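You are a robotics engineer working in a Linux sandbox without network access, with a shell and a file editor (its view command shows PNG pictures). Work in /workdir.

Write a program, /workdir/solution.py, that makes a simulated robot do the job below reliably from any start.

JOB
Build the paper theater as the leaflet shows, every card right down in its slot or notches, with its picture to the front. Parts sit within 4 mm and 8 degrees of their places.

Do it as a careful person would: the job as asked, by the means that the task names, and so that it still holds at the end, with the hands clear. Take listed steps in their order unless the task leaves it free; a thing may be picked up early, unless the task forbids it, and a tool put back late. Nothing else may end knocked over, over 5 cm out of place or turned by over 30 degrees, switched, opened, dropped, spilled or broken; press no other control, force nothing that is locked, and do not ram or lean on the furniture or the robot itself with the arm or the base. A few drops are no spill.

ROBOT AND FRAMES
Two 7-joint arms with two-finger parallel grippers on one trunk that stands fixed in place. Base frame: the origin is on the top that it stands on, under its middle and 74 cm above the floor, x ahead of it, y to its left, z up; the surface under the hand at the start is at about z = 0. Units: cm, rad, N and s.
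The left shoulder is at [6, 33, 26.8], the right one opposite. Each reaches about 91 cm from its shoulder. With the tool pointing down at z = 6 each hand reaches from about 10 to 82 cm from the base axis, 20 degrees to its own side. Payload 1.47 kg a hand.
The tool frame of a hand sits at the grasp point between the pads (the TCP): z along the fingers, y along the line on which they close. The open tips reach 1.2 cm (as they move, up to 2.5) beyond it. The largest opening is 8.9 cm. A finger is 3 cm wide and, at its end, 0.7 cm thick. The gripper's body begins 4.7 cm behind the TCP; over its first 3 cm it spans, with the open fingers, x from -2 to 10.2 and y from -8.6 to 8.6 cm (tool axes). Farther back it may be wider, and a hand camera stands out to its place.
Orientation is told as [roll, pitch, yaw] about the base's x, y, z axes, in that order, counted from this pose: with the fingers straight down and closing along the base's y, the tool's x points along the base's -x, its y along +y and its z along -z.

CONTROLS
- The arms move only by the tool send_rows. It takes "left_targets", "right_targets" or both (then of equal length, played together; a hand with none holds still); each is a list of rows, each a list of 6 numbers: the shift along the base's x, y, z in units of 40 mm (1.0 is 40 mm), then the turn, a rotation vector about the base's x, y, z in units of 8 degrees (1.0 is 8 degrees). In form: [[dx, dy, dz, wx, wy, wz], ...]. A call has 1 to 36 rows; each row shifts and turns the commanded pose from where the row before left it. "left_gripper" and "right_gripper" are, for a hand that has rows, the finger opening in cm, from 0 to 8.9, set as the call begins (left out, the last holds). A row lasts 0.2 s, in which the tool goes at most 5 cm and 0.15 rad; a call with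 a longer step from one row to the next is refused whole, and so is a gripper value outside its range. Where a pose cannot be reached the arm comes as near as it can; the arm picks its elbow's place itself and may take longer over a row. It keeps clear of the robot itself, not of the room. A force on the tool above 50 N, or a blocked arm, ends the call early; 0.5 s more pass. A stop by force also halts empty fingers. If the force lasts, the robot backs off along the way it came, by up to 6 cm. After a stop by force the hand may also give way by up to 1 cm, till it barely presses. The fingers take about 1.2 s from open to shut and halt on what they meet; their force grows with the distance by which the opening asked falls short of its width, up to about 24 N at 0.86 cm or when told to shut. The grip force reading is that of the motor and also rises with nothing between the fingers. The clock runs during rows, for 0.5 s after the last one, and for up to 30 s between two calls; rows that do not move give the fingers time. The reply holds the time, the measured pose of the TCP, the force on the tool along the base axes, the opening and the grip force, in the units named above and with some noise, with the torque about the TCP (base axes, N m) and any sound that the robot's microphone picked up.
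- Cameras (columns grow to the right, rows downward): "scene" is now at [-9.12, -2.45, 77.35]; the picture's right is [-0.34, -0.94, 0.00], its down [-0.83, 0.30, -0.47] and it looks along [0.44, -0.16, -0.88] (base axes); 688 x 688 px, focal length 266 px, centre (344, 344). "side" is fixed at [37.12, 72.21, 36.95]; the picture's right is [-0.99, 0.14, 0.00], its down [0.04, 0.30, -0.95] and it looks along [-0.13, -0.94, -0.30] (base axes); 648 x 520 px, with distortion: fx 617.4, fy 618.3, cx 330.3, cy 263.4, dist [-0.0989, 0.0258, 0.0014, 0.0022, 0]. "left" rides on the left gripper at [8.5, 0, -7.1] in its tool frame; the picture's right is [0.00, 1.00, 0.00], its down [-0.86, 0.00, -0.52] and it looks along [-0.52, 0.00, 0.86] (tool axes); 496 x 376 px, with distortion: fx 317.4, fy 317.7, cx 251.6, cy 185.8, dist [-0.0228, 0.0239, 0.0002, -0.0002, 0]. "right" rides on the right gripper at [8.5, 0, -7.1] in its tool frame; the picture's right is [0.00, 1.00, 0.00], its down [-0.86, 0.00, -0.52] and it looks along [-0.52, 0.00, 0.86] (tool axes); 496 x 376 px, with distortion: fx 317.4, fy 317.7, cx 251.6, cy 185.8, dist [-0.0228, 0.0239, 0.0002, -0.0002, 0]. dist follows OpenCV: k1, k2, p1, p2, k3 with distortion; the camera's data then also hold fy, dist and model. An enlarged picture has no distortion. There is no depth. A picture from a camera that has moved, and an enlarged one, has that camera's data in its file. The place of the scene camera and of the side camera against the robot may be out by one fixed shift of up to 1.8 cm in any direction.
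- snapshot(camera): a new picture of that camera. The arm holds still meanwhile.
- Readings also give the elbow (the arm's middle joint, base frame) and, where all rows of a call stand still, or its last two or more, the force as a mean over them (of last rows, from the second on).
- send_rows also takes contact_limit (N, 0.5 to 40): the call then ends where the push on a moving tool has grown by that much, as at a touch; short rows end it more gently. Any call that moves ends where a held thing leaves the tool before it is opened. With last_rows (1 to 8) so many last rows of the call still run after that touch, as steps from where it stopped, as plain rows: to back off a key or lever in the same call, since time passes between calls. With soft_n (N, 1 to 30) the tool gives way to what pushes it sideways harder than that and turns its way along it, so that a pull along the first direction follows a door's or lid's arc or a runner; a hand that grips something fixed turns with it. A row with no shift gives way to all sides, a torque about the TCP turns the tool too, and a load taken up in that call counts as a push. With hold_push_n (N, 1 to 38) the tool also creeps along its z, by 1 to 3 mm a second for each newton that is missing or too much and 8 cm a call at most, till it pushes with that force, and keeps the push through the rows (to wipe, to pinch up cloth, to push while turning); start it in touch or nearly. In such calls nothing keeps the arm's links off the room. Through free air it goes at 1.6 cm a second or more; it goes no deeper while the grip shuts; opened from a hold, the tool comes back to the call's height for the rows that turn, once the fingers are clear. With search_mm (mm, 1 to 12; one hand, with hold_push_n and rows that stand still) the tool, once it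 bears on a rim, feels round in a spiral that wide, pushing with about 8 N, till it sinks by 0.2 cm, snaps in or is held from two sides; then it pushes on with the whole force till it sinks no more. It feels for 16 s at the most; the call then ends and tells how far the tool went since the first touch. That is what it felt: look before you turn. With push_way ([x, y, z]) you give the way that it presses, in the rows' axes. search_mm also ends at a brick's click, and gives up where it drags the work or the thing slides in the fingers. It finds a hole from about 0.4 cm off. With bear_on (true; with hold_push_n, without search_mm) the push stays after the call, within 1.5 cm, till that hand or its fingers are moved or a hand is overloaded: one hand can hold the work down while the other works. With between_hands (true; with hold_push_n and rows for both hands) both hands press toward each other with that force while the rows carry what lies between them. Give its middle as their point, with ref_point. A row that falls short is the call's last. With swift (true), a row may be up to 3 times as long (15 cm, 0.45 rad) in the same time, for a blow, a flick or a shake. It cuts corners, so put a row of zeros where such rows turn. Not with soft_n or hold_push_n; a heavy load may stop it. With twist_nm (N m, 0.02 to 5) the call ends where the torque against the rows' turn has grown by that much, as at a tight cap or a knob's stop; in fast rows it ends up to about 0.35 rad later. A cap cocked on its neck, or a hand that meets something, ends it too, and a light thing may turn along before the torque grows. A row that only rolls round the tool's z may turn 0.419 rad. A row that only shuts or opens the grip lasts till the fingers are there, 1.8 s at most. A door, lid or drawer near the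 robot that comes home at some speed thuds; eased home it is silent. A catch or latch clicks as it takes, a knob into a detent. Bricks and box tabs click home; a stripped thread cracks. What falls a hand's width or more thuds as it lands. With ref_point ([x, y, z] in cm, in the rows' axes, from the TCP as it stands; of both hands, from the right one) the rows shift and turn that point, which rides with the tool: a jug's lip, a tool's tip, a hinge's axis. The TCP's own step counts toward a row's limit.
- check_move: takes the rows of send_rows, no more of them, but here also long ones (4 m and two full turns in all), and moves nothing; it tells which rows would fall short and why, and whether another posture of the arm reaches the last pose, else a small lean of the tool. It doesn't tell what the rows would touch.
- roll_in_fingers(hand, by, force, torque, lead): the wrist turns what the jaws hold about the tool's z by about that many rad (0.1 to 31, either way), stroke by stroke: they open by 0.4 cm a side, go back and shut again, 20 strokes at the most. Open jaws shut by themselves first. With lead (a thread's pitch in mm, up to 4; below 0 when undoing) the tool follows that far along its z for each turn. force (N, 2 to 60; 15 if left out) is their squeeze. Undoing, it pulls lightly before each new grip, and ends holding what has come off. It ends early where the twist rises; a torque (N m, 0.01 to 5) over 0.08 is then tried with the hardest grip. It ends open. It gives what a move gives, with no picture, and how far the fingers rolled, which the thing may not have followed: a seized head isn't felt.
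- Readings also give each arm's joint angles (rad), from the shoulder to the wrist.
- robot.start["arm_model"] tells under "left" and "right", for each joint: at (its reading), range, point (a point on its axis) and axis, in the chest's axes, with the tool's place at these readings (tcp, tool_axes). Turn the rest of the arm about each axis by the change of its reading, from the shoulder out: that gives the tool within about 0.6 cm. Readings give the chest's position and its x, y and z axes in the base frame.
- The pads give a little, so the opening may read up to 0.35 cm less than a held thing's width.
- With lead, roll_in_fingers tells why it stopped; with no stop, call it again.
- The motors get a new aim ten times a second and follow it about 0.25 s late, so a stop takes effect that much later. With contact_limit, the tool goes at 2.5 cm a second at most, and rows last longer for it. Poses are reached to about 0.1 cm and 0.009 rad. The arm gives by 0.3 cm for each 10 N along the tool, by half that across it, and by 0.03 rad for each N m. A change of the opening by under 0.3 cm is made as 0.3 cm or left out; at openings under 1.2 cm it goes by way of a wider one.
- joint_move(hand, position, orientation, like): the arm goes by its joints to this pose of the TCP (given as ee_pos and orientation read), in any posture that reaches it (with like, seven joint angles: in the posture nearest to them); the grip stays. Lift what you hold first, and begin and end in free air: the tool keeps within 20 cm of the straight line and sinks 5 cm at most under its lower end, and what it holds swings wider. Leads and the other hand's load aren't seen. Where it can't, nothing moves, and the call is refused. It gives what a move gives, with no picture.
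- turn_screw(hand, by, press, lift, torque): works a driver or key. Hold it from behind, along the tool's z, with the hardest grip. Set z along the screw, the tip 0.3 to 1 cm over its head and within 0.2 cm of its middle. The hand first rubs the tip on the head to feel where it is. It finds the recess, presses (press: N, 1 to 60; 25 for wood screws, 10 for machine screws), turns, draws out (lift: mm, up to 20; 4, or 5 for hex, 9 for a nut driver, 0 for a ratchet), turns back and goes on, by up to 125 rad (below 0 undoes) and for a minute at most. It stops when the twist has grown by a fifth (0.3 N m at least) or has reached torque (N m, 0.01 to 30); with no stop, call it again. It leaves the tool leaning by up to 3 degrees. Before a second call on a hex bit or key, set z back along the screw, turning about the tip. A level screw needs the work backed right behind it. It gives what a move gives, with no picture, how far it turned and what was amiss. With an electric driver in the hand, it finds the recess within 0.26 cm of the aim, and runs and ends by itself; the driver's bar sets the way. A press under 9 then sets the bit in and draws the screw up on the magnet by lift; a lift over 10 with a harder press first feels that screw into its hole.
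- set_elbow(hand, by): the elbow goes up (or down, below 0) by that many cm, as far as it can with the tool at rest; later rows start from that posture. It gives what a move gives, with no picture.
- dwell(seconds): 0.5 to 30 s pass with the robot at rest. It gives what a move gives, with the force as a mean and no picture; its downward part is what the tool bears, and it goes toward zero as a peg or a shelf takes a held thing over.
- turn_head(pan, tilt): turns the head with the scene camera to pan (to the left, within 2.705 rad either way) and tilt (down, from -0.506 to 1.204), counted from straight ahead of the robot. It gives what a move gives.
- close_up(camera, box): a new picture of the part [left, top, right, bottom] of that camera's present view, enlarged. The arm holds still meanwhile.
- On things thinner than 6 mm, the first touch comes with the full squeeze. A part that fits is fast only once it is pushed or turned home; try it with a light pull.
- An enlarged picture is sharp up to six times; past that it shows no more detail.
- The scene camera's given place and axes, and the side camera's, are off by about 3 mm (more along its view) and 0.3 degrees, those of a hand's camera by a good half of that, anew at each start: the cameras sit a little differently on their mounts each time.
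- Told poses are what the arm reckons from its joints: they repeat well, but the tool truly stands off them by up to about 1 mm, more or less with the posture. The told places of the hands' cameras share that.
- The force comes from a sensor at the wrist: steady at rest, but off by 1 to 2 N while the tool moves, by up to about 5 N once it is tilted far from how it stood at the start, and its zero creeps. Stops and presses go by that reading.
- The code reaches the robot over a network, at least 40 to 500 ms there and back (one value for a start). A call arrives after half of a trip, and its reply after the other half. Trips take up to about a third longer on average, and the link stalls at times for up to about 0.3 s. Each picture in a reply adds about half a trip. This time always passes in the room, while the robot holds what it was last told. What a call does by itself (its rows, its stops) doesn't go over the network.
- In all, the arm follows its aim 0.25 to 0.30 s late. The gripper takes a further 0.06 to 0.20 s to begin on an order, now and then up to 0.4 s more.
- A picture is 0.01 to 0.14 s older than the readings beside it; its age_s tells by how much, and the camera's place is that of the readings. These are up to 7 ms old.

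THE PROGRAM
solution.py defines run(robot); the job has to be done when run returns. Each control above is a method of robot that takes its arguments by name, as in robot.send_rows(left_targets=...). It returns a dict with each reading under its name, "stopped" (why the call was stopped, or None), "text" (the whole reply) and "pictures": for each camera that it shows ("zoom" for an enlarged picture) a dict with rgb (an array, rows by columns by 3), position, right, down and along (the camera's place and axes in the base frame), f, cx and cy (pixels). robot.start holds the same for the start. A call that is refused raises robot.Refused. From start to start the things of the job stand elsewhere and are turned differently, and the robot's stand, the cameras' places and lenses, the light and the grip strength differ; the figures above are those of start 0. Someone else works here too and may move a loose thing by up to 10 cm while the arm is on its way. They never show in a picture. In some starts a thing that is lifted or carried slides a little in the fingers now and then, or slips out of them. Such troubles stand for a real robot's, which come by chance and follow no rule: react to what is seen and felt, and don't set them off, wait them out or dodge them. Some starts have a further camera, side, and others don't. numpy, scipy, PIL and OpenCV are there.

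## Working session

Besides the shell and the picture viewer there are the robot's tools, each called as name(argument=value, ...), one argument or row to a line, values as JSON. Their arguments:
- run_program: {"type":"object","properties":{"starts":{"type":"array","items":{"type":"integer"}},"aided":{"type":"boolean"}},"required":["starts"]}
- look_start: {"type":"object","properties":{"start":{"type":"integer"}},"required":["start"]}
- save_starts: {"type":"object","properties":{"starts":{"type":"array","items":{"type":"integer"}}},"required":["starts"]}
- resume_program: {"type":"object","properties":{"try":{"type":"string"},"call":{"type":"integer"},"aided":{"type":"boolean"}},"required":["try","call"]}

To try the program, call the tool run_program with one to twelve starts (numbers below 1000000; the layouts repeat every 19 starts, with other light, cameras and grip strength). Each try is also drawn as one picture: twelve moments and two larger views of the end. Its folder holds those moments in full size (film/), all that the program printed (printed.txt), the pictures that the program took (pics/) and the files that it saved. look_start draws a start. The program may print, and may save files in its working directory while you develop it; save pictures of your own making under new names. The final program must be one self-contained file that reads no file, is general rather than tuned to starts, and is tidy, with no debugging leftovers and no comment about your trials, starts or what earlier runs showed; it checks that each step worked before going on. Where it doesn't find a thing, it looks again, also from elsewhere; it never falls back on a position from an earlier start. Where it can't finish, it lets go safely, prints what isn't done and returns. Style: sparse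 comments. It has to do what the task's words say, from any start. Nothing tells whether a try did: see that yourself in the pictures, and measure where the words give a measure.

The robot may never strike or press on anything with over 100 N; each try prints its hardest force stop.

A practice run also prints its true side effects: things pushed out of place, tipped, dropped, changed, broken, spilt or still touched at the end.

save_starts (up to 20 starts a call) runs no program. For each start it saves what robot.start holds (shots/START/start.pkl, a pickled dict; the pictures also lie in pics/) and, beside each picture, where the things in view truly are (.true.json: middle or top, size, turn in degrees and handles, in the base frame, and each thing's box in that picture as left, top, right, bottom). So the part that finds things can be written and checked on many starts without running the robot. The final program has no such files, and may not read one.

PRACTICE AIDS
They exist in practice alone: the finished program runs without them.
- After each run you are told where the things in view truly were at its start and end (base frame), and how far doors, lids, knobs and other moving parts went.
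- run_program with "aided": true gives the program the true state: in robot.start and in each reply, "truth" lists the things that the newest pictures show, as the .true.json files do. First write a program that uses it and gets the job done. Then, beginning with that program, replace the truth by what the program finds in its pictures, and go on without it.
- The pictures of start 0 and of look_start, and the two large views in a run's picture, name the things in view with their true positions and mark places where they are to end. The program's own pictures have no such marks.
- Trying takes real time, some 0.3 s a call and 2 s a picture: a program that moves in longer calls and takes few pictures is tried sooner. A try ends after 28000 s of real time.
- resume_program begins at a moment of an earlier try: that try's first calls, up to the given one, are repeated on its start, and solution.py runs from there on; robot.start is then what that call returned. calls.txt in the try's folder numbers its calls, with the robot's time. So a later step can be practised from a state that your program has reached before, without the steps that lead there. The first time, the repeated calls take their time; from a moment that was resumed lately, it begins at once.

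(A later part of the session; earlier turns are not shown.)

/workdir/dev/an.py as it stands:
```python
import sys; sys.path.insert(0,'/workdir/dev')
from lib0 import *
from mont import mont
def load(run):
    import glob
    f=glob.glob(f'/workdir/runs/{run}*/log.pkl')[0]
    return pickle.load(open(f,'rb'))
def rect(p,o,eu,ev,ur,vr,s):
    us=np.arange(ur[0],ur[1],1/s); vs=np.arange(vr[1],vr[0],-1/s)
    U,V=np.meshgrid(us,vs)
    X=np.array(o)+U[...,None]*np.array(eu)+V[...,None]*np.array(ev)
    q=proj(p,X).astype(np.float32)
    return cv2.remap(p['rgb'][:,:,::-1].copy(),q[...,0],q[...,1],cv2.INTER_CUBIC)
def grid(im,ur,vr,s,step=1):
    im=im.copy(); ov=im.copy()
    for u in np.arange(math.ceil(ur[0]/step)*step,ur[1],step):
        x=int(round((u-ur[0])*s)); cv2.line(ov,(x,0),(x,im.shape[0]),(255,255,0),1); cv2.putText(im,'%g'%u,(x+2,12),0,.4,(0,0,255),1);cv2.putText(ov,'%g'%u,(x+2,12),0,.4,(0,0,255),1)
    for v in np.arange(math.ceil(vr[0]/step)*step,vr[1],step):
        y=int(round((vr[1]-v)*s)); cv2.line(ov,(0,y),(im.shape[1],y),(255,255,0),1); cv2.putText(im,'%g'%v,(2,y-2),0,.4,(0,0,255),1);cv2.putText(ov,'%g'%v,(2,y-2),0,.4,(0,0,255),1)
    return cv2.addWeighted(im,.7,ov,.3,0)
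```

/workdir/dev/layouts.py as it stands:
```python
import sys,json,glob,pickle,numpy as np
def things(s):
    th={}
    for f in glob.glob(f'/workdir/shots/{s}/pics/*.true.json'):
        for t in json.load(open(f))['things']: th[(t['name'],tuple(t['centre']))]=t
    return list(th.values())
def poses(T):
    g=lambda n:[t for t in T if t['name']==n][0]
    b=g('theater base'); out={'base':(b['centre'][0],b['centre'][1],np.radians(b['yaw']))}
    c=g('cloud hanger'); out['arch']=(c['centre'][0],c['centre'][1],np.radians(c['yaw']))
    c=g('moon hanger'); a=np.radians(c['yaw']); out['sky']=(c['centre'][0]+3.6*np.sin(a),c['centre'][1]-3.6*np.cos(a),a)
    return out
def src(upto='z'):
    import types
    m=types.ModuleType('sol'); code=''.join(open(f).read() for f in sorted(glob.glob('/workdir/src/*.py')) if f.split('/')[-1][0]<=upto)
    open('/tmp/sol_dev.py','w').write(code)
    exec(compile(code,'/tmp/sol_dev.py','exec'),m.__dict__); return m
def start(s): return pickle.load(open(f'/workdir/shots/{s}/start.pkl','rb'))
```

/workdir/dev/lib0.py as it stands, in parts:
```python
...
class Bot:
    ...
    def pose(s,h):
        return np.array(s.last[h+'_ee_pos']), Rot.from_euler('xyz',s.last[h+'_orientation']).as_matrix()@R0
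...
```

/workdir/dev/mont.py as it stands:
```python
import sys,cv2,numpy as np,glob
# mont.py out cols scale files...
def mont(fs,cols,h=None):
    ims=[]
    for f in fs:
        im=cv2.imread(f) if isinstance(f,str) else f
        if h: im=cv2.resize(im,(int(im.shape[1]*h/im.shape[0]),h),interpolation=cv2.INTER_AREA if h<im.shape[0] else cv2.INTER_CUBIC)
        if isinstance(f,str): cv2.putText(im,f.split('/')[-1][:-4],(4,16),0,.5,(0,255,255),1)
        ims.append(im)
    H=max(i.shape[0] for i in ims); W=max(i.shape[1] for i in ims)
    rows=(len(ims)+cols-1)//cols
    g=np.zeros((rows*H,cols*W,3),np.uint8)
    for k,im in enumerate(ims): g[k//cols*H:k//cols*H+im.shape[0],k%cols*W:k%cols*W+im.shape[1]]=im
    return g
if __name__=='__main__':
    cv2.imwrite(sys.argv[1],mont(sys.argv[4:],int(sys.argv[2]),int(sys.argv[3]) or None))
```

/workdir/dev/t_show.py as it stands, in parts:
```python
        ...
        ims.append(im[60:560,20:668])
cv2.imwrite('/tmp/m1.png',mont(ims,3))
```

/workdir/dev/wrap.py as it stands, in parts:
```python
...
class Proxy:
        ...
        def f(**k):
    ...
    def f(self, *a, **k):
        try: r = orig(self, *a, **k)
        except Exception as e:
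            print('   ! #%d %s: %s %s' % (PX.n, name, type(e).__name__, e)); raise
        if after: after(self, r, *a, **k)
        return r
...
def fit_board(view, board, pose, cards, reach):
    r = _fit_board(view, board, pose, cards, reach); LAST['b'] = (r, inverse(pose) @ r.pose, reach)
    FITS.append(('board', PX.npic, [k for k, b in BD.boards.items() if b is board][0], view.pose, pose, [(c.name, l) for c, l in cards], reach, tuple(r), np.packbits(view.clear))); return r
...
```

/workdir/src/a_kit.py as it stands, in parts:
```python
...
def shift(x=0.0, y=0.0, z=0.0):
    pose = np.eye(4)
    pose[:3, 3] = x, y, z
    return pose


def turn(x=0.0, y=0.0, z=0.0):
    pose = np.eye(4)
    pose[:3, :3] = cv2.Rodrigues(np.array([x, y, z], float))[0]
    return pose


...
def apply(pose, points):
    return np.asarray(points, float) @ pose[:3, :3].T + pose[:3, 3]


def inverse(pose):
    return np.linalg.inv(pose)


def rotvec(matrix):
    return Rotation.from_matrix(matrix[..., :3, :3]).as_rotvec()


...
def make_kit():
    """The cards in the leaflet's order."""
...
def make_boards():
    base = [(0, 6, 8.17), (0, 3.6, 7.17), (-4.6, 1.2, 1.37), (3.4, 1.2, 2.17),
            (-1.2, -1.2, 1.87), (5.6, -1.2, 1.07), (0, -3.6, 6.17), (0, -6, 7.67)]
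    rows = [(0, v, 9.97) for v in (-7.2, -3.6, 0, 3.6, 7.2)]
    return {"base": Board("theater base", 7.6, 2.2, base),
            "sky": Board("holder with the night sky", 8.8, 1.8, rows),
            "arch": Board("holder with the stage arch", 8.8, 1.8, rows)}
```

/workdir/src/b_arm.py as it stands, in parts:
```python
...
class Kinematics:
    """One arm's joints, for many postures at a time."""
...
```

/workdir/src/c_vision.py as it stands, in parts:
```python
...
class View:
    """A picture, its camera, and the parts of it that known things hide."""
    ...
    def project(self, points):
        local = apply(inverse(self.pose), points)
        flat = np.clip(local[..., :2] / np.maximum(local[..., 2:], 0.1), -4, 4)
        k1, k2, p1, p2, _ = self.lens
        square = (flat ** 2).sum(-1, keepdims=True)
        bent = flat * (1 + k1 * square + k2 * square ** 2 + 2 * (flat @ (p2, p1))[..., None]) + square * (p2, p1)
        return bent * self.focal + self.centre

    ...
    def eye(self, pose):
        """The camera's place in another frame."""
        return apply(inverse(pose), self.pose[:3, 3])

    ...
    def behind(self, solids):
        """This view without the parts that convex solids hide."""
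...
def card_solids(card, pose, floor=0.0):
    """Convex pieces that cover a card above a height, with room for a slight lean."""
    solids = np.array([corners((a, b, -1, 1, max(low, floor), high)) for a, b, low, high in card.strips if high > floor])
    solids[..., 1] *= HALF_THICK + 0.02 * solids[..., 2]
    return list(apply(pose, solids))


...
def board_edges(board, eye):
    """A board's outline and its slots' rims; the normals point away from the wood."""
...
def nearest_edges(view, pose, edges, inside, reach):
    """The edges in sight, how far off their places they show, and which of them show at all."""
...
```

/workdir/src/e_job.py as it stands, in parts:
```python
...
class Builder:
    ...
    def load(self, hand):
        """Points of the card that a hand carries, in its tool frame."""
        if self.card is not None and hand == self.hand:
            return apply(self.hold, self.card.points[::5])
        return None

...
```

```bash
cd /workdir; wc -l src/* dev/wrap.py; head -120 runs/006_start11/printed.txt | cut -c1-170
```

```text
  249 src/a_kit.py
  274 src/b_arm.py
  276 src/c_vision.py
   77 src/d_rig.py
  328 src/e_job.py
  109 dev/wrap.py
 1313 total
  #5 found theater base (36.29 -1.57 -96.02°)
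  #5 found holder with the night sky (40.07 -30.89 -97.64°)
  #6 found holder with the stage arch (41.19 24.09 -73.84°)
    #8 swing posture off [-0.164 -0.001  0.165  0.001  0.005 -0.001 -0.004]
    #11 swing posture off [-0.197 -0.001  0.196  0.001  0.003 -0.001 -0.003]
    #14 swing posture off [-0.229  0.     0.226 -0.001  0.005  0.002  0.   ]
    #17 swing posture off [-0.258 -0.001  0.256  0.001  0.01  -0.    -0.008]
  camera_fix [-0.16  -0.046 -0.022] [2.326 2.258 1.543] (36.01 -1.39 -96.06°) q0.96 n1182
  head left [-0.294  0.013 -0.373]
  camera_fix [-0.077  0.071 -0.192] [1.717 1.222 0.808] (36.01 -1.41 -96.16°) q0.96 n1170
  head right [-0.28  -0.008 -0.361]
== night sky #39 t68 right cost 0.0 lean 0 u -0.0
  #42 look (39.66 -30.35 -97.93°) q0.89 n86 reach 0 d(-0.48 -0.49 -0.28°)
  #44 look (39.55 -30.34 -97.75°) q0.88 n74 reach 0 d(0.01 -0.11 0.17°)
  #52 show q0.95 d [-0.024  0.073] -0.22° head [ 0.123 -0.008 -0.671]
  #55 look (35.99 -1.40 -96.13°) q1.00 n181 reach 0 d(-0.00 -0.02 0.03°)
  #57 look (35.96 -1.41 -95.99°) q0.71 n205 reach 0 d(0.01 -0.03 0.14°)
    #58 line ok   z2.80 err [0.04 0.04 0.  ] [ 2. -4. -2.] F [0.3, -0.2, -0.5] 0.28
    #59 line ok   z2.42 err [-0.01  0.05 -0.03] [ 2. -2. -2.] F [0.3, -0.2, -0.3] 0.28
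    #60 line STOP z2.13 err [-0.03  0.08  0.48] [ 3. -2.  1.] F [0.2, 0.0, -0.2] 0.32
    #62 line ok   z2.81 err [-0.11  0.05  0.01] [ 2.  7. -2.] F [0.2, -0.2, -0.5] 0.28
    #63 line ok   z2.47 err [ 0.06 -0.03  0.02] [-5. -4. -2.] F [0.3, -0.1, -0.1] 0.28
    #64 line STOP z1.88 err [-0.01  0.01  0.23] [-5.  0. -2.] F [-0.1, -0.1, -0.3] 0.28
    #66 line ok   z2.80 err [-0.02  0.01  0.  ] [ 4.  1. -3.] F [0.1, -0.3, -0.6] 0.28
    #67 line ok   z2.38 err [-0.02  0.05 -0.07] [4. 0. 7.] F [0.5, -0.1, -0.4] 0.28
    #68 line STOP z2.28 err [0.02 0.07 0.63] [ 2. -3.  5.] F [0.1, -0.6, 0.5] 0.28
   ! #69 place: Missed the card does not go in
  #73 show q0.99 d [-0.013  0.076] -0.21° head [ 0.136 -0.008 -0.68 ]
    #74 swing posture off [-0.18  -0.001  0.177  0.001  0.007  0.001 -0.003]
  #76 look (35.98 -1.37 -96.03°) q1.00 n195 reach 0 d(-0.05 0.02 -0.05°)
  #78 look (35.93 -1.45 -95.94°) q0.74 n205 reach 0 d(0.08 -0.05 0.10°)
    #79 line ok   z2.78 err [-0.02  0.07 -0.02] [ 5.  1. -3.] F [0.4, -0.2, -0.2] 0.28
    #80 line ok   z2.47 err [-0.01 -0.08  0.02] [-3.  1.  6.] F [0.4, 0.1, -0.5] 0.28
    #81 line STOP z2.29 err [-0.01 -0.03  0.64] [-3. -1.  6.] F [0.2, -0.6, 0.9] 0.28
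    #83 line ok   z2.70 err [ 0.07  0.   -0.1 ] [-4. -7. -3.] F [0.1, -0.3, -0.3] 0.28
    #84 line ok   z2.48 err [-0.04  0.03  0.03] [ 5.  1. -3.] F [0.2, 0.0, -0.3] 0.28
    #85 line ok   z1.64 err [-0.04  0.05 -0.01] [-2.  1. -3.] F [-1.0, -0.1, -0.3] 0.28
    #86 line ok   z0.79 err [-0.01  0.09  0.39] [ 3. -1. -4.] F [-0.2, -1.8, 6.2] 0.28
  -> 0.0862113970618168 t158
== hill #90 t158 left cost 0.8 lean -36 u -9.7
  #94 look (41.01 24.12 -73.99°) q0.93 n99 reach 0 d(-0.08 -0.17 -0.15°)
  #96 look (41.02 24.20 -73.91°) q0.84 n79 reach 0 d(-0.08 0.03 0.08°)
  #104 show q0.97 d [0.101 0.042] -0.13° head [ 0.136  0.013 -0.703]
  #107 look (35.98 -1.42 -95.94°) q0.95 n182 reach 0 d(-0.03 0.05 -0.00°)
  #109 look (35.97 -1.35 -96.09°) q0.87 n141 reach 0 d(-0.07 -0.02 -0.15°)
    #110 line ok   z2.87 err [0.04 0.11 0.07] [ 2. -4.  2.] F [0.1, 0.2, -0.5] 0.28
    #111 line ok   z2.37 err [-0.02  0.05 -0.08] [2. 5. 2.] F [0.3, 0.1, -0.3] 0.28
    #112 line ok   z1.81 err [-0.01 -0.02  0.16] [-2. -6.  3.] F [2.1, -0.3, 0.1] 0.28
    #113 line STOP z0.77 err [-0.01 -0.05  0.37] [-6. -1. -5.] F [0.2, -0.1, 0.7] 0.32
  -> 0.0669730478206354 t214
== pine tree #117 t214 right cost 0.6 lean -0 u 0.0
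  #121 look (39.58 -30.19 -97.76°) q0.94 n204 reach 0 d(-0.15 0.02 -0.01°)
  #123 look (39.66 -30.02 -97.77°) q0.90 n154 reach 0 d(-0.18 0.05 -0.01°)
  #131 show q0.95 d [0.244 0.037] 0.09° head [ 0.161 -0.008 -0.7  ]
    #132 swing posture off [-0.181  0.001  0.179 -0.     0.005  0.    -0.002]
  #134 look (35.91 -1.44 -95.89°) q0.96 n122 reach 0 d(0.09 -0.05 0.20°)
  #136 look (35.93 -1.37 -95.94°) q0.72 n107 reach 0 d(-0.07 0.01 -0.05°)
    #137 line ok   z2.83 err [-0.04  0.03  0.03] [-2.  1. -3.] F [0.1, -0.1, 0.1] 0.28
    #138 line ok   z2.39 err [-0.03 -0.08 -0.06] [-2.  1. -3.] F [-0.1, -0.4, 0.1] 0.28
    #139 line ok   z1.65 err [ 0.05  0.08 -0.01] [ 5. -7.  6.] F [-0.8, -0.3, 0.6] 0.28
  -> 0.947113985317662 t266
== cottage #143 t266 left cost 2.2 lean 0 u -0.0
  #147 look (41.03 24.18 -73.91°) q0.93 n127 reach 0 d(0.03 0.00 -0.00°)
  #149 look (41.02 24.13 -73.93°) q1.00 n109 reach 0 d(0.04 -0.02 -0.02°)
  #157 show q1.00 d [-0.008  0.015] -0.08° head [ 0.217  0.013 -0.766]
  #160 look (35.95 -1.37 -95.67°) q0.93 n141 reach 0 d(-0.01 0.01 0.27°)
  #162 look (35.83 -1.44 -95.41°) q0.76 n115 reach 0 d(0.09 -0.11 0.26°)
    #163 line ok   z2.83 err [-0.01  0.01  0.03] [-1. -2. -3.] F [0.2, -0.2, 0.2] 0.28
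    #164 line ok   z2.42 err [-0.09 -0.06 -0.03] [2. 1. 2.] F [0.2, -0.1, 0.1] 0.28
    #165 line ok   z1.84 err [0.04 0.11 0.17] [ 2.  2. -2.] F [-0.1, 0.5, 3.2] 0.32
  -> 1.1356545196663266 t319
== hedgehog #169 t319 right cost 0.0 lean 0 u 0.5
  #173 look (39.57 -30.31 -97.77°) q0.94 n217 reach 0 d(0.30 -0.05 -0.00°)
  #175 look (39.57 -30.47 -97.81°) q0.97 n180 reach 0 d(0.16 0.02 -0.04°)
  #183 show q0.98 d [-0.103 -0.012] -0.73° head [ 0.213 -0.008 -0.74 ]
  #186 look (35.96 -1.42 -95.80°) q1.00 n139 reach 0 d(-0.03 0.13 -0.38°)
  #188 look (35.90 -1.50 -95.72°) q0.83 n102 reach 0 d(0.08 -0.05 0.08°)
    #189 line ok   z2.80 err [ 0.05 -0.02 -0.  ] [ 2. -1.  3.] F [-0.6, -0.1, 0.5] 0.28
    #190 line ok   z2.49 err [-0.    0.06  0.04] [ 2. -1.  3.] F [-0.8, -0.3, 0.0] 0.28
    #191 line ok   z1.69 err [-0.04 -0.    0.04] [-1. -1.  1.] F [1.6, -0.2, 0.9] 0.28
    #192 line STOP z0.78 err [-0.01 -0.02  0.38] [-5. -3.  2.] F [-0.1, -0.5, 0.9] 0.28
  -> 0.08425147780354969 t374
== toadstool #196 t374 left cost 0.0 lean 0 u -0.0
  #200 look (41.10 24.10 -73.84°) q0.96 n205 reach 0 d(0.06 0.06 0.09°)
  #202 look (41.07 24.10 -73.85°) q0.88 n177 reach 0 d(-0.01 -0.02 -0.01°)
  #210 show q1.00 d [0.059 0.095] -0.73° head [ 0.165  0.013 -0.726]
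  #213 look (35.87 -1.33 -95.54°) q1.00 n102 reach 0 d(-0.16 -0.05 0.18°)
  #215 look (35.79 -1.38 -95.22°) q0.90 n81 reach 0 d(0.05 -0.07 0.32°)
    #216 line ok   z2.86 err [ 0.04 -0.02  0.06] [ 4. -1. -6.] F [0.0, -0.2, 0.1] 0.32
    #217 line ok   z2.50 err [-0.01 -0.06  0.05] [-5. -1.  2.] F [-0.1, -0.5, 0.0] 0.32
    #218 line ok   z1.61 err [ 0.01  0.01 -0.04] [ 4. -1.  2.] F [0.2, -0.7, 0.0] 0.32
    #219 line ok   z0.72 err [-0.01  0.03  0.32] [2. 1. 2.] F [-1.4, 2.2, 6.4] 0.32
  -> 0.015190081487648222 t432
== fence #223 t432 right cost 0.2 lean 0 u -0.0
  #227 look (39.58 -30.28 -97.83°) q0.83 n190 reach 0 d(-0.20 -0.02 -0.03°)
  #229 look (39.56 -30.38 -97.68°) q1.00 n111 reach 0 d(0.11 -0.00 0.15°)
  #237 show q0.94 d [-0.059  0.057] -0.30° head [ 0.118 -0.008 -0.667]
  #240 look (35.86 -1.40 -95.62°) q1.00 n88 reach 0 d(0.01 0.06 -0.40°)
  #242 look (35.84 -1.46 -95.55°) q1.00 n57 reach 0 d(0.06 -0.01 0.07°)
    #243 line ok   z2.85 err [-0.03 -0.07  0.05] [-2. -0. -4.] F [-0.4, 0.5, -0.2] 0.28
    #244 line ok   z2.45 err [-0.02  0.04 -0.  ] [ 7. -0. -2.] F [-0.8, 0.5, -0.2] 0.28
    #245 line ok   z1.63 err [-0.01  0.07 -0.02] [-2. -1. -2.] F [-0.8, 0.5, -0.1] 0.28
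    #246 line ok   z0.77 err [-0.03  0.03  0.37] [ 2. -1.  1.] F [-0.3, -0.9, 6.9] 0.32
  -> 0.06727104173247689 t488
== stage arch #250 t488 left cost 0.0 lean 0 u -0.0
  #254 look (41.05 24.18 -73.90°) q0.88 n159 reach 0 d(-0.08 0.00 -0.04°)
  #256 look (41.05 24.08 -73.94°) q0.87 n137 reach 0 d(0.10 -0.03 -0.04°)
  #264 show q0.99 d [0.078 0.04 ] -0.21° head [ 0.111  0.013 -0.685]
  #270 found theater base (36.08 -1.54 -95.39°)
   ! #270 look: Moved the theater base keeps moving
   ! #270 place: Moved the theater base keeps moving
  #273 show q0.99 d [0.054 0.038] -0.25° head [ 0.081  0.013 -0.662]
  #279 found theater base (36.03 -1.54 -95.26°)
   ! #279 look: Moved the theater base keeps moving
   ! #279 place: Moved the theater base keeps moving
  #282 show q0.98 d [0.102 0.036] -0.20° head [ 0.097  0.013 -0.673]
  #288 found theater base (36.04 -1.55 -95.23°)
   ! #288 look: Moved the theater base keeps moving
   ! #288 place: Moved the theater base keeps moving
  #291 show q0.99 d [0.095 0.047] -0.22° head [ 0.12   0.013 -0.691]
```

```bash
cd /workdir && cat dev/p3.py | head -40; cut -c1-200 runs/005_start11/printed.txt | tail -32; cat > dev/rl.py <<'EOF'
import sys,glob,pickle,cv2,numpy as np
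sys.path.insert(0,'/workdir/dev')
from layouts import *
from mont import mont
np.set_printoptions(precision=3,suppress=True,linewidth=220)
class Run:
    def __init__(s,run):
        s.dir=glob.glob(f'/workdir/runs/{run}*')[0]; d=pickle.load(open(s.dir+'/log.pkl','rb')); s.__dict__.update(d)
        files=sorted(f for f in glob.glob(s.dir+'/pics/*.png') if not f.split('/')[-1].startswith('000_'))
        s.pics={}; s.call={}; i=0; s.reading={}; last=s.start
        for n,name,k,r in s.log:
            if 'left_ee_pos' in r: last=r
            for c,p in r.get('pictures',{}).items():
                i+=1; s.pics[i]=dict(p,file=files[i-1],cam=c,n=n); s.reading[i]=last
    def pic(s,i):
        p=s.pics[i]; return dict(p,rgb=cv2.imread(p['file'])[:,:,::-1].copy())
    def at(s,n): return [i for i,p in s.pics.items() if p['n']==n][0]
    def fitview(s,S,f):
        v=S.View(s.pic(f[1])); v.pose=f[3]; v.clear=np.unpackbits(f[-1])[:v.clear.size].reshape(v.clear.shape); return v
EOF
python3 - <<'EOF'
import sys; sys.path.insert(0,'/workdir/dev')
from rl import *
R=Run('006'); S=src('b'); K=S.Kinematics('right',R.start)
last=None
for n,name,k,r in R.log:
    if 'right_ee_pos' not in r: continue
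    if 56<=n<=68 or 77<=n<=86:
        rows=np.array(k['right_targets']).sum(0)
        T0=S.shift(*last['right_ee_pos'])@S.turn(*S.Rotation.from_euler('xyz',last['right_orientation']).as_rotvec()); T1=S.shift(*r['right_ee_pos'])@S.turn(*S.Rotation.from_euler('xyz',r['right_orientation']).as_rotvec())
        print(n,'cmd',np.round(rows[:3]*4,2),np.round(rows[3:]*139.6),'got',np.round(T1[:3,3]-T0[:3,3],2),np.round(1000*S.rotvec(T1@S.inverse(T0))),'dq',np.round(1000*(np.array(r['right_joint angles'])-last['right_joint angles'])),'dt %.1f'%(r['t']-last['t']))
    last=r
print(last['text'][:1500])
EOF
```

```text
def run(robot):
    b=Bot(robot)
    try: go(b,robot)
    finally: b.save()
def go(b,robot):
    h='right'
    r=b.call('snapshot',camera='scene')
    print([t for t in r['truth'] if 'sky' in t['name']])
    a=D(-96); u=np.array([np.cos(a),np.sin(a),0]); v=np.array([-np.sin(a),np.cos(a),0])
    c=np.array([36,-1.4,0])+6*v
    R=toolR(a)
    b.move(h,c-1.5*v+[0,0,22],R,grip=0.0,hold=8)
    for y in (0.0,1.3,1.8,2.2,2.6,3.0,3.6,4.4,5.0):
        p=c-y*v
        b.move(h,p+[0,0,19],R,hold=1)
        r=b.move(h,p+[0,0,8],R,step=0.3,contact_limit=2.5)
        q,_=b.pose(h); print('PROFILE y',round((c-q)@v,2),'tip below top',round(14.7-(q[2]-2.45),2))
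        b.move(h,p+[0,0,19],R,hold=0)
    r=b.call('snapshot',camera='scene')
    print([t for t in r['truth'] if 'sky' in t['name'] or 'base' in t['name']])
    b.move(h,[30,-5,20],R,hold=3)
    p0,R0_=b.pose(h); cum=np.zeros(3)
    for d in [(0.03,0,0)]*6+[(-0.05,0,0)]*4+[(0,0.05,0)]*4+[(0,0,-0.2)]*6+[(0,0,0)]*2:
        r=b.call('send_rows',right_targets=[[d[0]/4,d[1]/4,d[2]/4,0,0,0]]); cum+=d
        p,Rm=b.pose(h); print('small',d,np.round(p-p0-cum,2),np.round(Rot.from_matrix(Rm@R.T).as_rotvec(),4),r['right_ft_force'],r['t'])
    p,_=b.pose(h)
    for tgt in ([18.1,-26.7,5],[17,-36,5],[19,33.4,5],[14,0,5]):
        d1=(np.array([tgt[0],tgt[1],25])-p)/4
        r=b.call('check_move',right_targets=[list(map(float,d1))+[0,0,0],[0,0,-5,0,0,0]])
        print({k:v for k,v in r.items() if k not in('truth',)})
    r=b.call('check_move',right_targets=[[0,0,0,0,0,-12],[0,0,0,0,0,-12],[0,0,0,0,0,-12]])
    print({k:v for k,v in r.items() if k not in('truth',)})
29 right to [36.99 -1.5   8.  ] err [ 0.05  0.   -0.11] 0.0015 [0.3, -0.3, 0.1] 0.0 [0.649, 0.154, 0.145, 2.334, -0.035, 0.658, -0.646]
PROFILE y 4.96 tip below top 9.26
30 right to [36.99 -1.5  19.  ] err [-0.07  0.01  0.03] 0.0015 [0.4, 0.0, 0.2] 0.0 [0.635, -0.051, 0.157, 2.211, 0.01, 0.981, -0.677]
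[{'name': 'theater base', 'centre': [36.0, -1.4, 1.1], 'size': [21.0, 15.2, 2.2], 'yaw': -96.0, 'tilt': 0, 'foot_top_z': [0.0, 2.2]}, {'name': 'night sky card', 'centre': [42.2, -2.0, 7.7], 'size': [1
32 right to [30. -5. 20.] err [ 0.05 -0.01 -0.05] 0.0062 [0.3, -0.2, 0.4] 0.0 [0.667, -0.309, 0.183, 2.435, 0.066, 1.014, -0.665]
small (0.03, 0, 0) [-0.02  0.01  0.  ] [-0.0018  0.0022  0.0055] [0.5, 0.0, 0.3] 126.3
small (0.03, 0, 0) [-0.05  0.01  0.  ] [-0.0018  0.0022  0.0055] [0.6, -0.3, 0.2] 127.3
small (0.03, 0, 0) [-0.08  0.01  0.  ] [-0.0018  0.0022  0.0055] [0.4, -0.5, 0.5] 128.2
small (0.03, 0, 0) [ 0.01 -0.02  0.01] [-0.0018  0.0022  0.0055] [0.3, -0.2, 0.2] 129.2
small (0.03, 0, 0) [-0.04 -0.02  0.01] [-0.0018  0.0022  0.0055] [0.2, -0.4, 0.2] 130.2
small (0.03, 0, 0) [-0.07 -0.02  0.01] [-0.0018  0.0022  0.0055] [0.6, -0.2, 0.3] 131.2
small (-0.05, 0, 0) [-0.02 -0.02  0.01] [-0.0018  0.0022  0.0055] [0.5, -0.2, 0.5] 132.2
small (-0.05, 0, 0) [ 0.04 -0.02  0.01] [-0.0018  0.0022  0.0055] [0.5, -0.2, 0.3] 133.2
small (-0.05, 0, 0) [-0.03 -0.01 -0.02] [-0.0018  0.0022  0.0055] [0.3, -0.1, 0.4] 134.1
small (-0.05, 0, 0) [ 0.03 -0.01 -0.02] [-0.0018  0.0022  0.0055] [0.2, -0.1, 0.3] 135.1
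small (0, 0.05, 0) [0.03 0.07 0.01] [-0.0018  0.0022  0.0055] [-0.1, -0.5, 0.3] 136.2
small (0, 0.05, 0) [0.03 0.02 0.  ] [-0.0018  0.0022  0.0055] [0.2, -0.1, 0.1] 137.1
small (0, 0.05, 0) [ 0.03  0.07 -0.02] [-0.0018  0.0022  0.0055] [0.3, -0.3, 0.5] 138.1
small (0, 0.05, 0) [ 0.03  0.   -0.03] [-0.0018  0.0022  0.0055] [0.6, -0.5, 0.4] 139.1
small (0, 0, -0.2) [-0.05  0.03 -0.07] [-0.0017  0.0032  0.0055] [0.4, -0.3, 0.6] 140.0
small (0, 0, -0.2) [0.04 0.02 0.02] [-0.0017  0.0032  0.0055] [0.1, -0.4, 0.2] 141.0
small (0, 0, -0.2) [0.03 0.02 0.01] [-0.0017  0.0032  0.0055] [0.3, -0.3, 0.2] 142.0
small (0, 0, -0.2) [ 0.01  0.02 -0.  ] [-0.0017  0.0032  0.0055] [0.2, -0.4, 0.2] 143.0
small (0, 0, -0.2) [ 0.01 -0.01 -0.02] [-0.0017  0.0032  0.0055] [0.3, -0.3, 0.6] 144.0
small (0, 0, -0.2) [ 0.06  0.03 -0.02] [-0.0017  0.0032  0.0055] [0.3, 0.2, 0.6] 145.0
small (0, 0, 0) [0.06 0.03 0.  ] [-0.0018  0.0022  0.0055] [0.3, 0.0, 0.5] 146.1
small (0, 0, 0) [0.06 0.03 0.  ] [-0.0018  0.0022  0.0055] [0.5, 0.2, 0.5] 147.0
{'stopped': None, 'text': 'right hand would fall short: row 2 (row 2: joint 2, 4 at its end (1 is at the shoulder); short by 5.2 cm and 0.0 rad; another posture of the arm reaches the last pose)', 'ri
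{'stopped': None, 'text': "right hand would fall short: row 1, 2 (row 1: the arm would meet the robot's body; short by 1.1 cm and 0.0 rad; no clear posture reaches the last pose from here; it does wit
{'stopped': None, 'text': 'right hand would fall short: row 2 (row 2: the arm would meet the other arm; short by 0.8 cm and 0.0 rad; no clear posture reaches the last pose from here; it does with the 
{'stopped': None, 'text': 'every row is in reach', 'every row is in reach': '', 'pictures': {}}
{'stopped': None, 'text': "right hand would fall short: row 3 (row 3: the arm would meet the robot's body; short by 0.0 cm and 0.541 rad; another posture of the arm reaches the last pose)", 'right han
56 cmd [ -0.03  -0.01 -16.1 ] [-4. -5.  3.] got [  0.    -0.02 -16.17] [-6. -6.  6.] dq [ -10.   98.   16.  358.  -19. -456.    8.] dt 8.0
58 cmd [-0.06  0.02 -0.53] [ 2.  2. -0.] got [-0.05  0.03 -0.53] [-2.  0. -2.] dq [  2.   7.   1.   7.  -1. -14.   2.] dt 1.8
59 cmd [-0.01 -0.01 -0.35] [4. 2. 2.] got [ 0.01  0.02 -0.38] [ 2. -0.  0.] dq [ -2.   5.   0.   5.   0. -10.   0.] dt 1.1
60 cmd [-0.02 -0.03 -0.77] [2. 2. 2.] got [ 0.02  0.02 -0.29] [-0. -1.  3.] dq [ 0.  3.  0.  4.  0. -9. -2.] dt 1.9
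61 cmd [0.   0.   0.97] [-0. -0. -0.] got [-0.12 -0.08  1.01] [-0. -1.  6.] dq [ -2. -17.   2.  -9.   0.  26.  -7.] dt 1.2
62 cmd [ 0.23  0.01 -0.34] [ 2.  4. -7.] got [ 0.25  0.02 -0.33] [ 9.  1. -9.] dq [ -3.   7.  -2.   4.   8. -15.  -1.] dt 1.2
63 cmd [-0.02 -0.01 -0.36] [-7.  3.  2.] got [ 0.01 -0.02 -0.34] [-10.   8.   0.] dq [ 0. 14.  0. -9. -3.  8.  3.] dt 1.2
64 cmd [-0.03  0.01 -0.82] [ 3. -5.  2.] got [ 0.04  0.01 -0.59] [ 4. -0. -0.] dq [ -2.   7.   0.   9.   2. -19.  -2.] dt 2.1
65 cmd [0.   0.   1.22] [-0.  0.  0.] got [-0.05  0.02  1.33] [ 0.  0. -0.] dq [  0. -19.   4. -16.   1.  35.   0.] dt 1.4
66 cmd [-0.32  0.01 -0.41] [-1. -5.  2.] got [-0.37  0.02 -0.41] [ 0. -9. -1.] dq [  3.  -7.   2.  23.  -7. -23.  12.] dt 1.4
67 cmd [ 0.05 -0.01 -0.35] [-1.  4.  3.] got [ 0.05  0.01 -0.42] [-1.  0. 10.] dq [ 0.  7.  1.  3.  0. -8. -8.] dt 1.2
68 cmd [-0.   -0.02 -0.73] [ 0.  4. -7.] got [ 0.04  0.   -0.1 ] [-3.  2. -2.] dq [-1.  3.  0. -3. -1.  1.  2.] dt 1.8
77 cmd [  0.01   0.07 -16.12] [-2. -4.  1.] got [ -0.02   0.04 -16.18] [-1. -9. -0.] dq [  -4.   96.   12.  361.  -27. -463.   19.] dt 8.0
79 cmd [-0.02 -0.04 -0.54] [-1.  5.  3.] got [-0.02 -0.04 -0.56] [ 0. -0.  0.] dq [  0.   7.   0.  11.  -2. -15.   0.] dt 1.8
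80 cmd [ 0.   -0.   -0.33] [-1.  5.  3.] got [-0.04 -0.01 -0.31] [1. 8. 9.] dq [ -2.   7.   0.  -2.   5.   0. -14.] dt 1.2
81 cmd [ 0.04  0.01 -0.82] [-2. -3. -6.] got [ 0.06  0.03 -0.18] [-2.  0.  0.] dq [ 0.  5.  0. -2. -2. -2.  4.] dt 1.6
82 cmd [0.   0.   0.81] [ 0. -0.  0.] got [-0.04 -0.03  0.89] [ 2. -0. -0.] dq [ -1. -14.   1.  -8.   6.  21.  -6.] dt 1.3
83 cmd [ 0.17 -0.01 -0.38] [-2. -3. -6.] got [ 0.23  0.01 -0.48] [-8.  2. -9.] dq [  1.  16.  -1.  -7. -13.  -2.  18.] dt 1.1
84 cmd [-0.06 -0.02 -0.25] [ 6. -5.  3.] got [-0.1   0.01 -0.22] [  7. -10.  -0.] dq [  0.  -7.   0.  19.   2. -24.  -2.] dt 1.2
85 cmd [ 0.04 -0.03 -0.83] [-1.  5.  3.] got [ 0.12 -0.01 -0.84] [1. 7. 0.] dq [ -3.  17.   0.   2.   2. -16.  -4.] dt 2.2
86 cmd [-0.23 -0.   -1.24] [-2. -2.  3.] got [-0.18  0.01 -0.85] [-3. -5. -1.] dq [  3.   9.   1.  19. -11. -30.  11.] dt 3.0
t: 567.8
left_ee_pos: [15.11, 60.74, 43.31]
left_orientation: [-0.002, -0.002, -1.887]
left_ft_force: [-0.4, 0.1, -0.5]
left_ft_torque: [-0.01, -0.05, -0.01]
left_opening: 0.28
left_grasp_force: 24.8
left_joint angles: [-1.206, -0.548, -0.028, 1.948, -0.017, 1.744, 0.021]
left_elbow: [2.0, 23.0, 54.49]
right_ee_pos: [15.23, -60.73, 43.32]
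right_orientation: [0.002, -0.002, 1.892]
right_ft_force: [-0.6, 0.8, 0.1]
right_ft_torque: [-0.12, -0.09, 0.02]
right_opening: 0.8
right_grasp_force: 0.0
right_joint angles: [-1.203, -0.548, -0.028, 1.948, -0.017, 1.744, 0.019]
right_elbow: [2.0, -23.0, 54.6]
chest position: [-0.02, -0.01, 26.8]
chest axes: [[1.0, 0.0001, 0.0], [-0.0001, 1.0, 0.0], [0.0, 0.0, 1.0]]
head pan, tilt: [0.0, 1.002]
```

```bash
cd /workdir && python3 - <<'EOF'
import sys; sys.path.insert(0,'/workdir/dev')
from rl import *
import an
R=Run('006'); S=src('b')
L5=an.load('005')
print('small steps')
for n,name,k,r in L5:
    if name=='send_rows' and n>=32: print(n,np.round(np.array(k['right_targets']).sum(0)[:3]*4,2),r['right_ee_pos'],r['right_orientation'],r['right_joint angles'])
for h in ('right',):
    P=[];Q=[];O=[]
    for n,name,k,r in R.log:
        if name=='send_rows' and h+'_targets' in k and not r['stopped']: P.append(r[h+'_ee_pos']); O.append(r[h+'_orientation']); Q.append(r[h+'_joint angles'])
    for nm,A,per in (('pos',np.array(P),np.arange(0.04,0.2,0.0001)),('ori',np.array(O),np.arange(0.003,0.015,0.000005)),('q',np.array(Q),np.arange(0.0025,0.01,0.000005))):
        A=np.unique(A,axis=0)
        for j in range(A.shape[1]):
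            c=np.abs(np.exp(2j*np.pi*A[:,j][None]/per[:,None]).mean(1)); print(nm,j,len(A),'period %.5f coh %.2f'%(per[c.argmax()],c.max()))
EOF
```

```text
small steps
32 [-6.92 -3.51  0.97] [30.05, -5.01, 19.95] [-0.002, -0.002, -1.67] [0.667, -0.309, 0.183, 2.435, 0.066, 1.014, -0.665]
33 [0.03 0.   0.  ] [30.06, -5.0, 19.95] [-0.002, -0.002, -1.67] [0.667, -0.309, 0.183, 2.435, 0.066, 1.014, -0.665]
34 [0.03 0.   0.  ] [30.06, -5.0, 19.95] [-0.002, -0.002, -1.67] [0.667, -0.309, 0.183, 2.435, 0.066, 1.014, -0.665]
35 [0.03 0.   0.  ] [30.06, -5.0, 19.95] [-0.002, -0.002, -1.67] [0.667, -0.309, 0.183, 2.435, 0.066, 1.014, -0.665]
36 [0.03 0.   0.  ] [30.18, -5.03, 19.96] [-0.002, -0.002, -1.67] [0.665, -0.305, 0.182, 2.433, 0.066, 1.014, -0.667]
37 [0.03 0.   0.  ] [30.16, -5.03, 19.96] [-0.002, -0.002, -1.67] [0.665, -0.305, 0.182, 2.433, 0.066, 1.014, -0.667]
38 [0.03 0.   0.  ] [30.16, -5.03, 19.96] [-0.002, -0.002, -1.67] [0.665, -0.305, 0.182, 2.433, 0.066, 1.014, -0.667]
39 [-0.05  0.    0.  ] [30.16, -5.03, 19.96] [-0.002, -0.002, -1.67] [0.665, -0.305, 0.182, 2.433, 0.066, 1.014, -0.667]
40 [-0.05  0.    0.  ] [30.17, -5.03, 19.96] [-0.002, -0.002, -1.67] [0.665, -0.305, 0.182, 2.433, 0.066, 1.014, -0.667]
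41 [-0.05  0.    0.  ] [30.05, -5.02, 19.93] [-0.002, -0.002, -1.67] [0.667, -0.309, 0.183, 2.436, 0.066, 1.014, -0.665]
42 [-0.05  0.    0.  ] [30.06, -5.02, 19.93] [-0.002, -0.002, -1.67] [0.667, -0.309, 0.183, 2.435, 0.066, 1.014, -0.665]
43 [0.   0.05 0.  ] [30.06, -4.89, 19.96] [-0.002, -0.002, -1.67] [0.667, -0.305, 0.185, 2.433, 0.066, 1.012, -0.663]
44 [0.   0.05 0.  ] [30.06, -4.89, 19.95] [-0.002, -0.002, -1.67] [0.667, -0.305, 0.183, 2.433, 0.066, 1.012, -0.663]
45 [0.   0.05 0.  ] [30.06, -4.79, 19.93] [-0.002, -0.002, -1.67] [0.667, -0.304, 0.185, 2.431, 0.066, 1.012, -0.661]
46 [0.   0.05 0.  ] [30.06, -4.81, 19.92] [-0.002, -0.002, -1.67] [0.667, -0.304, 0.185, 2.431, 0.066, 1.012, -0.661]
47 [ 0.   0.  -0.2] [29.98, -4.78, 19.68] [-0.003, -0.002, -1.67] [0.668, -0.302, 0.187, 2.436, 0.066, 1.005, -0.66]
48 [ 0.   0.  -0.2] [30.07, -4.79, 19.57] [-0.003, -0.002, -1.67] [0.667, -0.298, 0.187, 2.438, 0.066, 1.0, -0.661]
49 [ 0.   0.  -0.2] [30.06, -4.79, 19.36] [-0.003, -0.002, -1.67] [0.667, -0.295, 0.187, 2.442, 0.066, 0.995, -0.661]
50 [ 0.   0.  -0.2] [30.04, -4.79, 19.15] [-0.003, -0.002, -1.67] [0.667, -0.293, 0.187, 2.445, 0.066, 0.988, -0.661]
51 [ 0.   0.  -0.2] [30.04, -4.82, 18.93] [-0.003, -0.002, -1.67] [0.667, -0.29, 0.188, 2.449, 0.066, 0.981, -0.66]
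52 [ 0.   0.  -0.2] [30.09, -4.78, 18.73] [-0.003, -0.002, -1.67] [0.667, -0.286, 0.188, 2.452, 0.065, 0.974, -0.66]
53 [0. 0. 0.] [30.09, -4.78, 18.75] [-0.002, -0.002, -1.67] [0.667, -0.286, 0.188, 2.452, 0.066, 0.974, -0.66]
54 [0. 0. 0.] [30.09, -4.78, 18.75] [-0.002, -0.002, -1.67] [0.667, -0.286, 0.188, 2.452, 0.066, 0.974, -0.66]
pos 0 87 period 0.16420 coh 0.32
pos 1 87 period 0.19090 coh 0.49
pos 2 87 period 0.17130 coh 0.33
ori 0 60 period 0.01471 coh 0.37
ori 1 60 period 0.01499 coh 0.34
ori 2 60 period 0.00895 coh 0.58
q 0 86 period 0.00356 coh 0.38
q 1 86 period 0.00361 coh 0.26
q 2 86 period 0.00898 coh 0.33
q 3 86 period 0.00334 coh 0.26
q 4 86 period 0.00380 coh 0.35
q 5 86 period 0.00747 coh 0.34
q 6 86 period 0.00400 coh 0.38
```

```bash
cd /workdir && cat > dev/t_res.py <<'EOF'
import sys; sys.path.insert(0,'/workdir/dev')
from rl import *
S=src('c'); R=Run(sys.argv[1]); B=S.make_boards(); C={c.name:c for c in S.make_kit()}
ims=[]
for n in map(int,sys.argv[2:]):
    f=[f for f in R.fits if f[0]=='board' and f[1]==R.at(n)][0]
    v=R.fitview(S,f); b=B[f[2]]; cards=[(C[a],l) for a,l in f[5]]
    fit=S.fit_board(v,b,f[4],cards,f[6]); pose=fit.pose
    vv=v.behind([s for c,l in cards for s in S.card_solids(c,pose@l,b.top-l[2,3])])
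    seen,off,shows=S.nearest_edges(vv,pose,S.board_edges(b,v.eye(pose)),S.WOOD,0.2)
    k=2; im=cv2.resize(np.ascontiguousarray(v.rgb[:,:,::-1].astype(np.uint8)),None,fx=k,fy=k,interpolation=cv2.INTER_CUBIC)
    m=cv2.resize(vv.clear,None,fx=k,fy=k,interpolation=cv2.INTER_NEAREST)==0; im[m]=(im[m]*0.6+np.array([60,0,0])).astype(np.uint8)
    for q,o,sh in zip(v.project(S.apply(pose,seen.points)),off,shows):
        cv2.circle(im,tuple(int(round(x*k+.5)) for x in q),2,(0,0,255) if not sh else (0,255,0) if abs(o)<.05 else (0,255,255) if abs(o)<.12 else (255,0,255),-1)
    cv2.putText(im,'#%d q%.2f n%d'%(n,fit.quality,fit.count),(5,25),0,.8,(255,255,255),2); ims.append(im)
cv2.imwrite('/tmp/m1.png',mont(ims,2))
EOF
python3 - <<'EOF'
import sys; sys.path.insert(0,'/workdir/dev')
from rl import *
R=Run('006'); print([(p['n'],p['cam']) for p in R.pics.values()])
EOF
python3 dev/t_res.py 006 57 162 242 267
```

```text
[(4, 'scene'), (5, 'zoom'), (6, 'zoom'), (10, 'left'), (13, 'left'), (16, 'left'), (19, 'left'), (22, 'zoom'), (27, 'right'), (30, 'right'), (33, 'right'), (36, 'right'), (39, 'zoom'), (42, 'right'), (44, 'right'), (52, 'zoom'), (55, 'right'), (57, 'right'), (73, 'zoom'), (76, 'right'), (78, 'right'), (90, 'zoom'), (94, 'left'), (96, 'left'), (104, 'zoom'), (107, 'left'), (109, 'left'), (117, 'zoom'), (121, 'right'), (123, 'right'), (131, 'zoom'), (134, 'right'), (136, 'right'), (143, 'zoom'), (147, 'left'), (149, 'left'), (157, 'zoom'), (160, 'left'), (162, 'left'), (169, 'zoom'), (173, 'right'), (175, 'right'), (183, 'zoom'), (186, 'right'), (188, 'right'), (196, 'zoom'), (200, 'left'), (202, 'left'), (210, 'zoom'), (213, 'left'), (215, 'left'), (223, 'zoom'), (227, 'right'), (229, 'right'), (237, 'zoom'), (240, 'right'), (242, 'right'), (250, 'zoom'), (254, 'left'),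 (256, 'left'), (264, 'zoom'), (267, 'left'), (268, 'left'), (270, 'zoom'), (273, 'zoom'), (276, 'left'), (277, 'left'), (279, 'zoom'), (282, 'zoom'), (285, 'left'), (286, 'left'), (288, 'zoom'), (291, 'zoom'), (294, 'left'), (295, 'left'), (297, 'zoom')]
```

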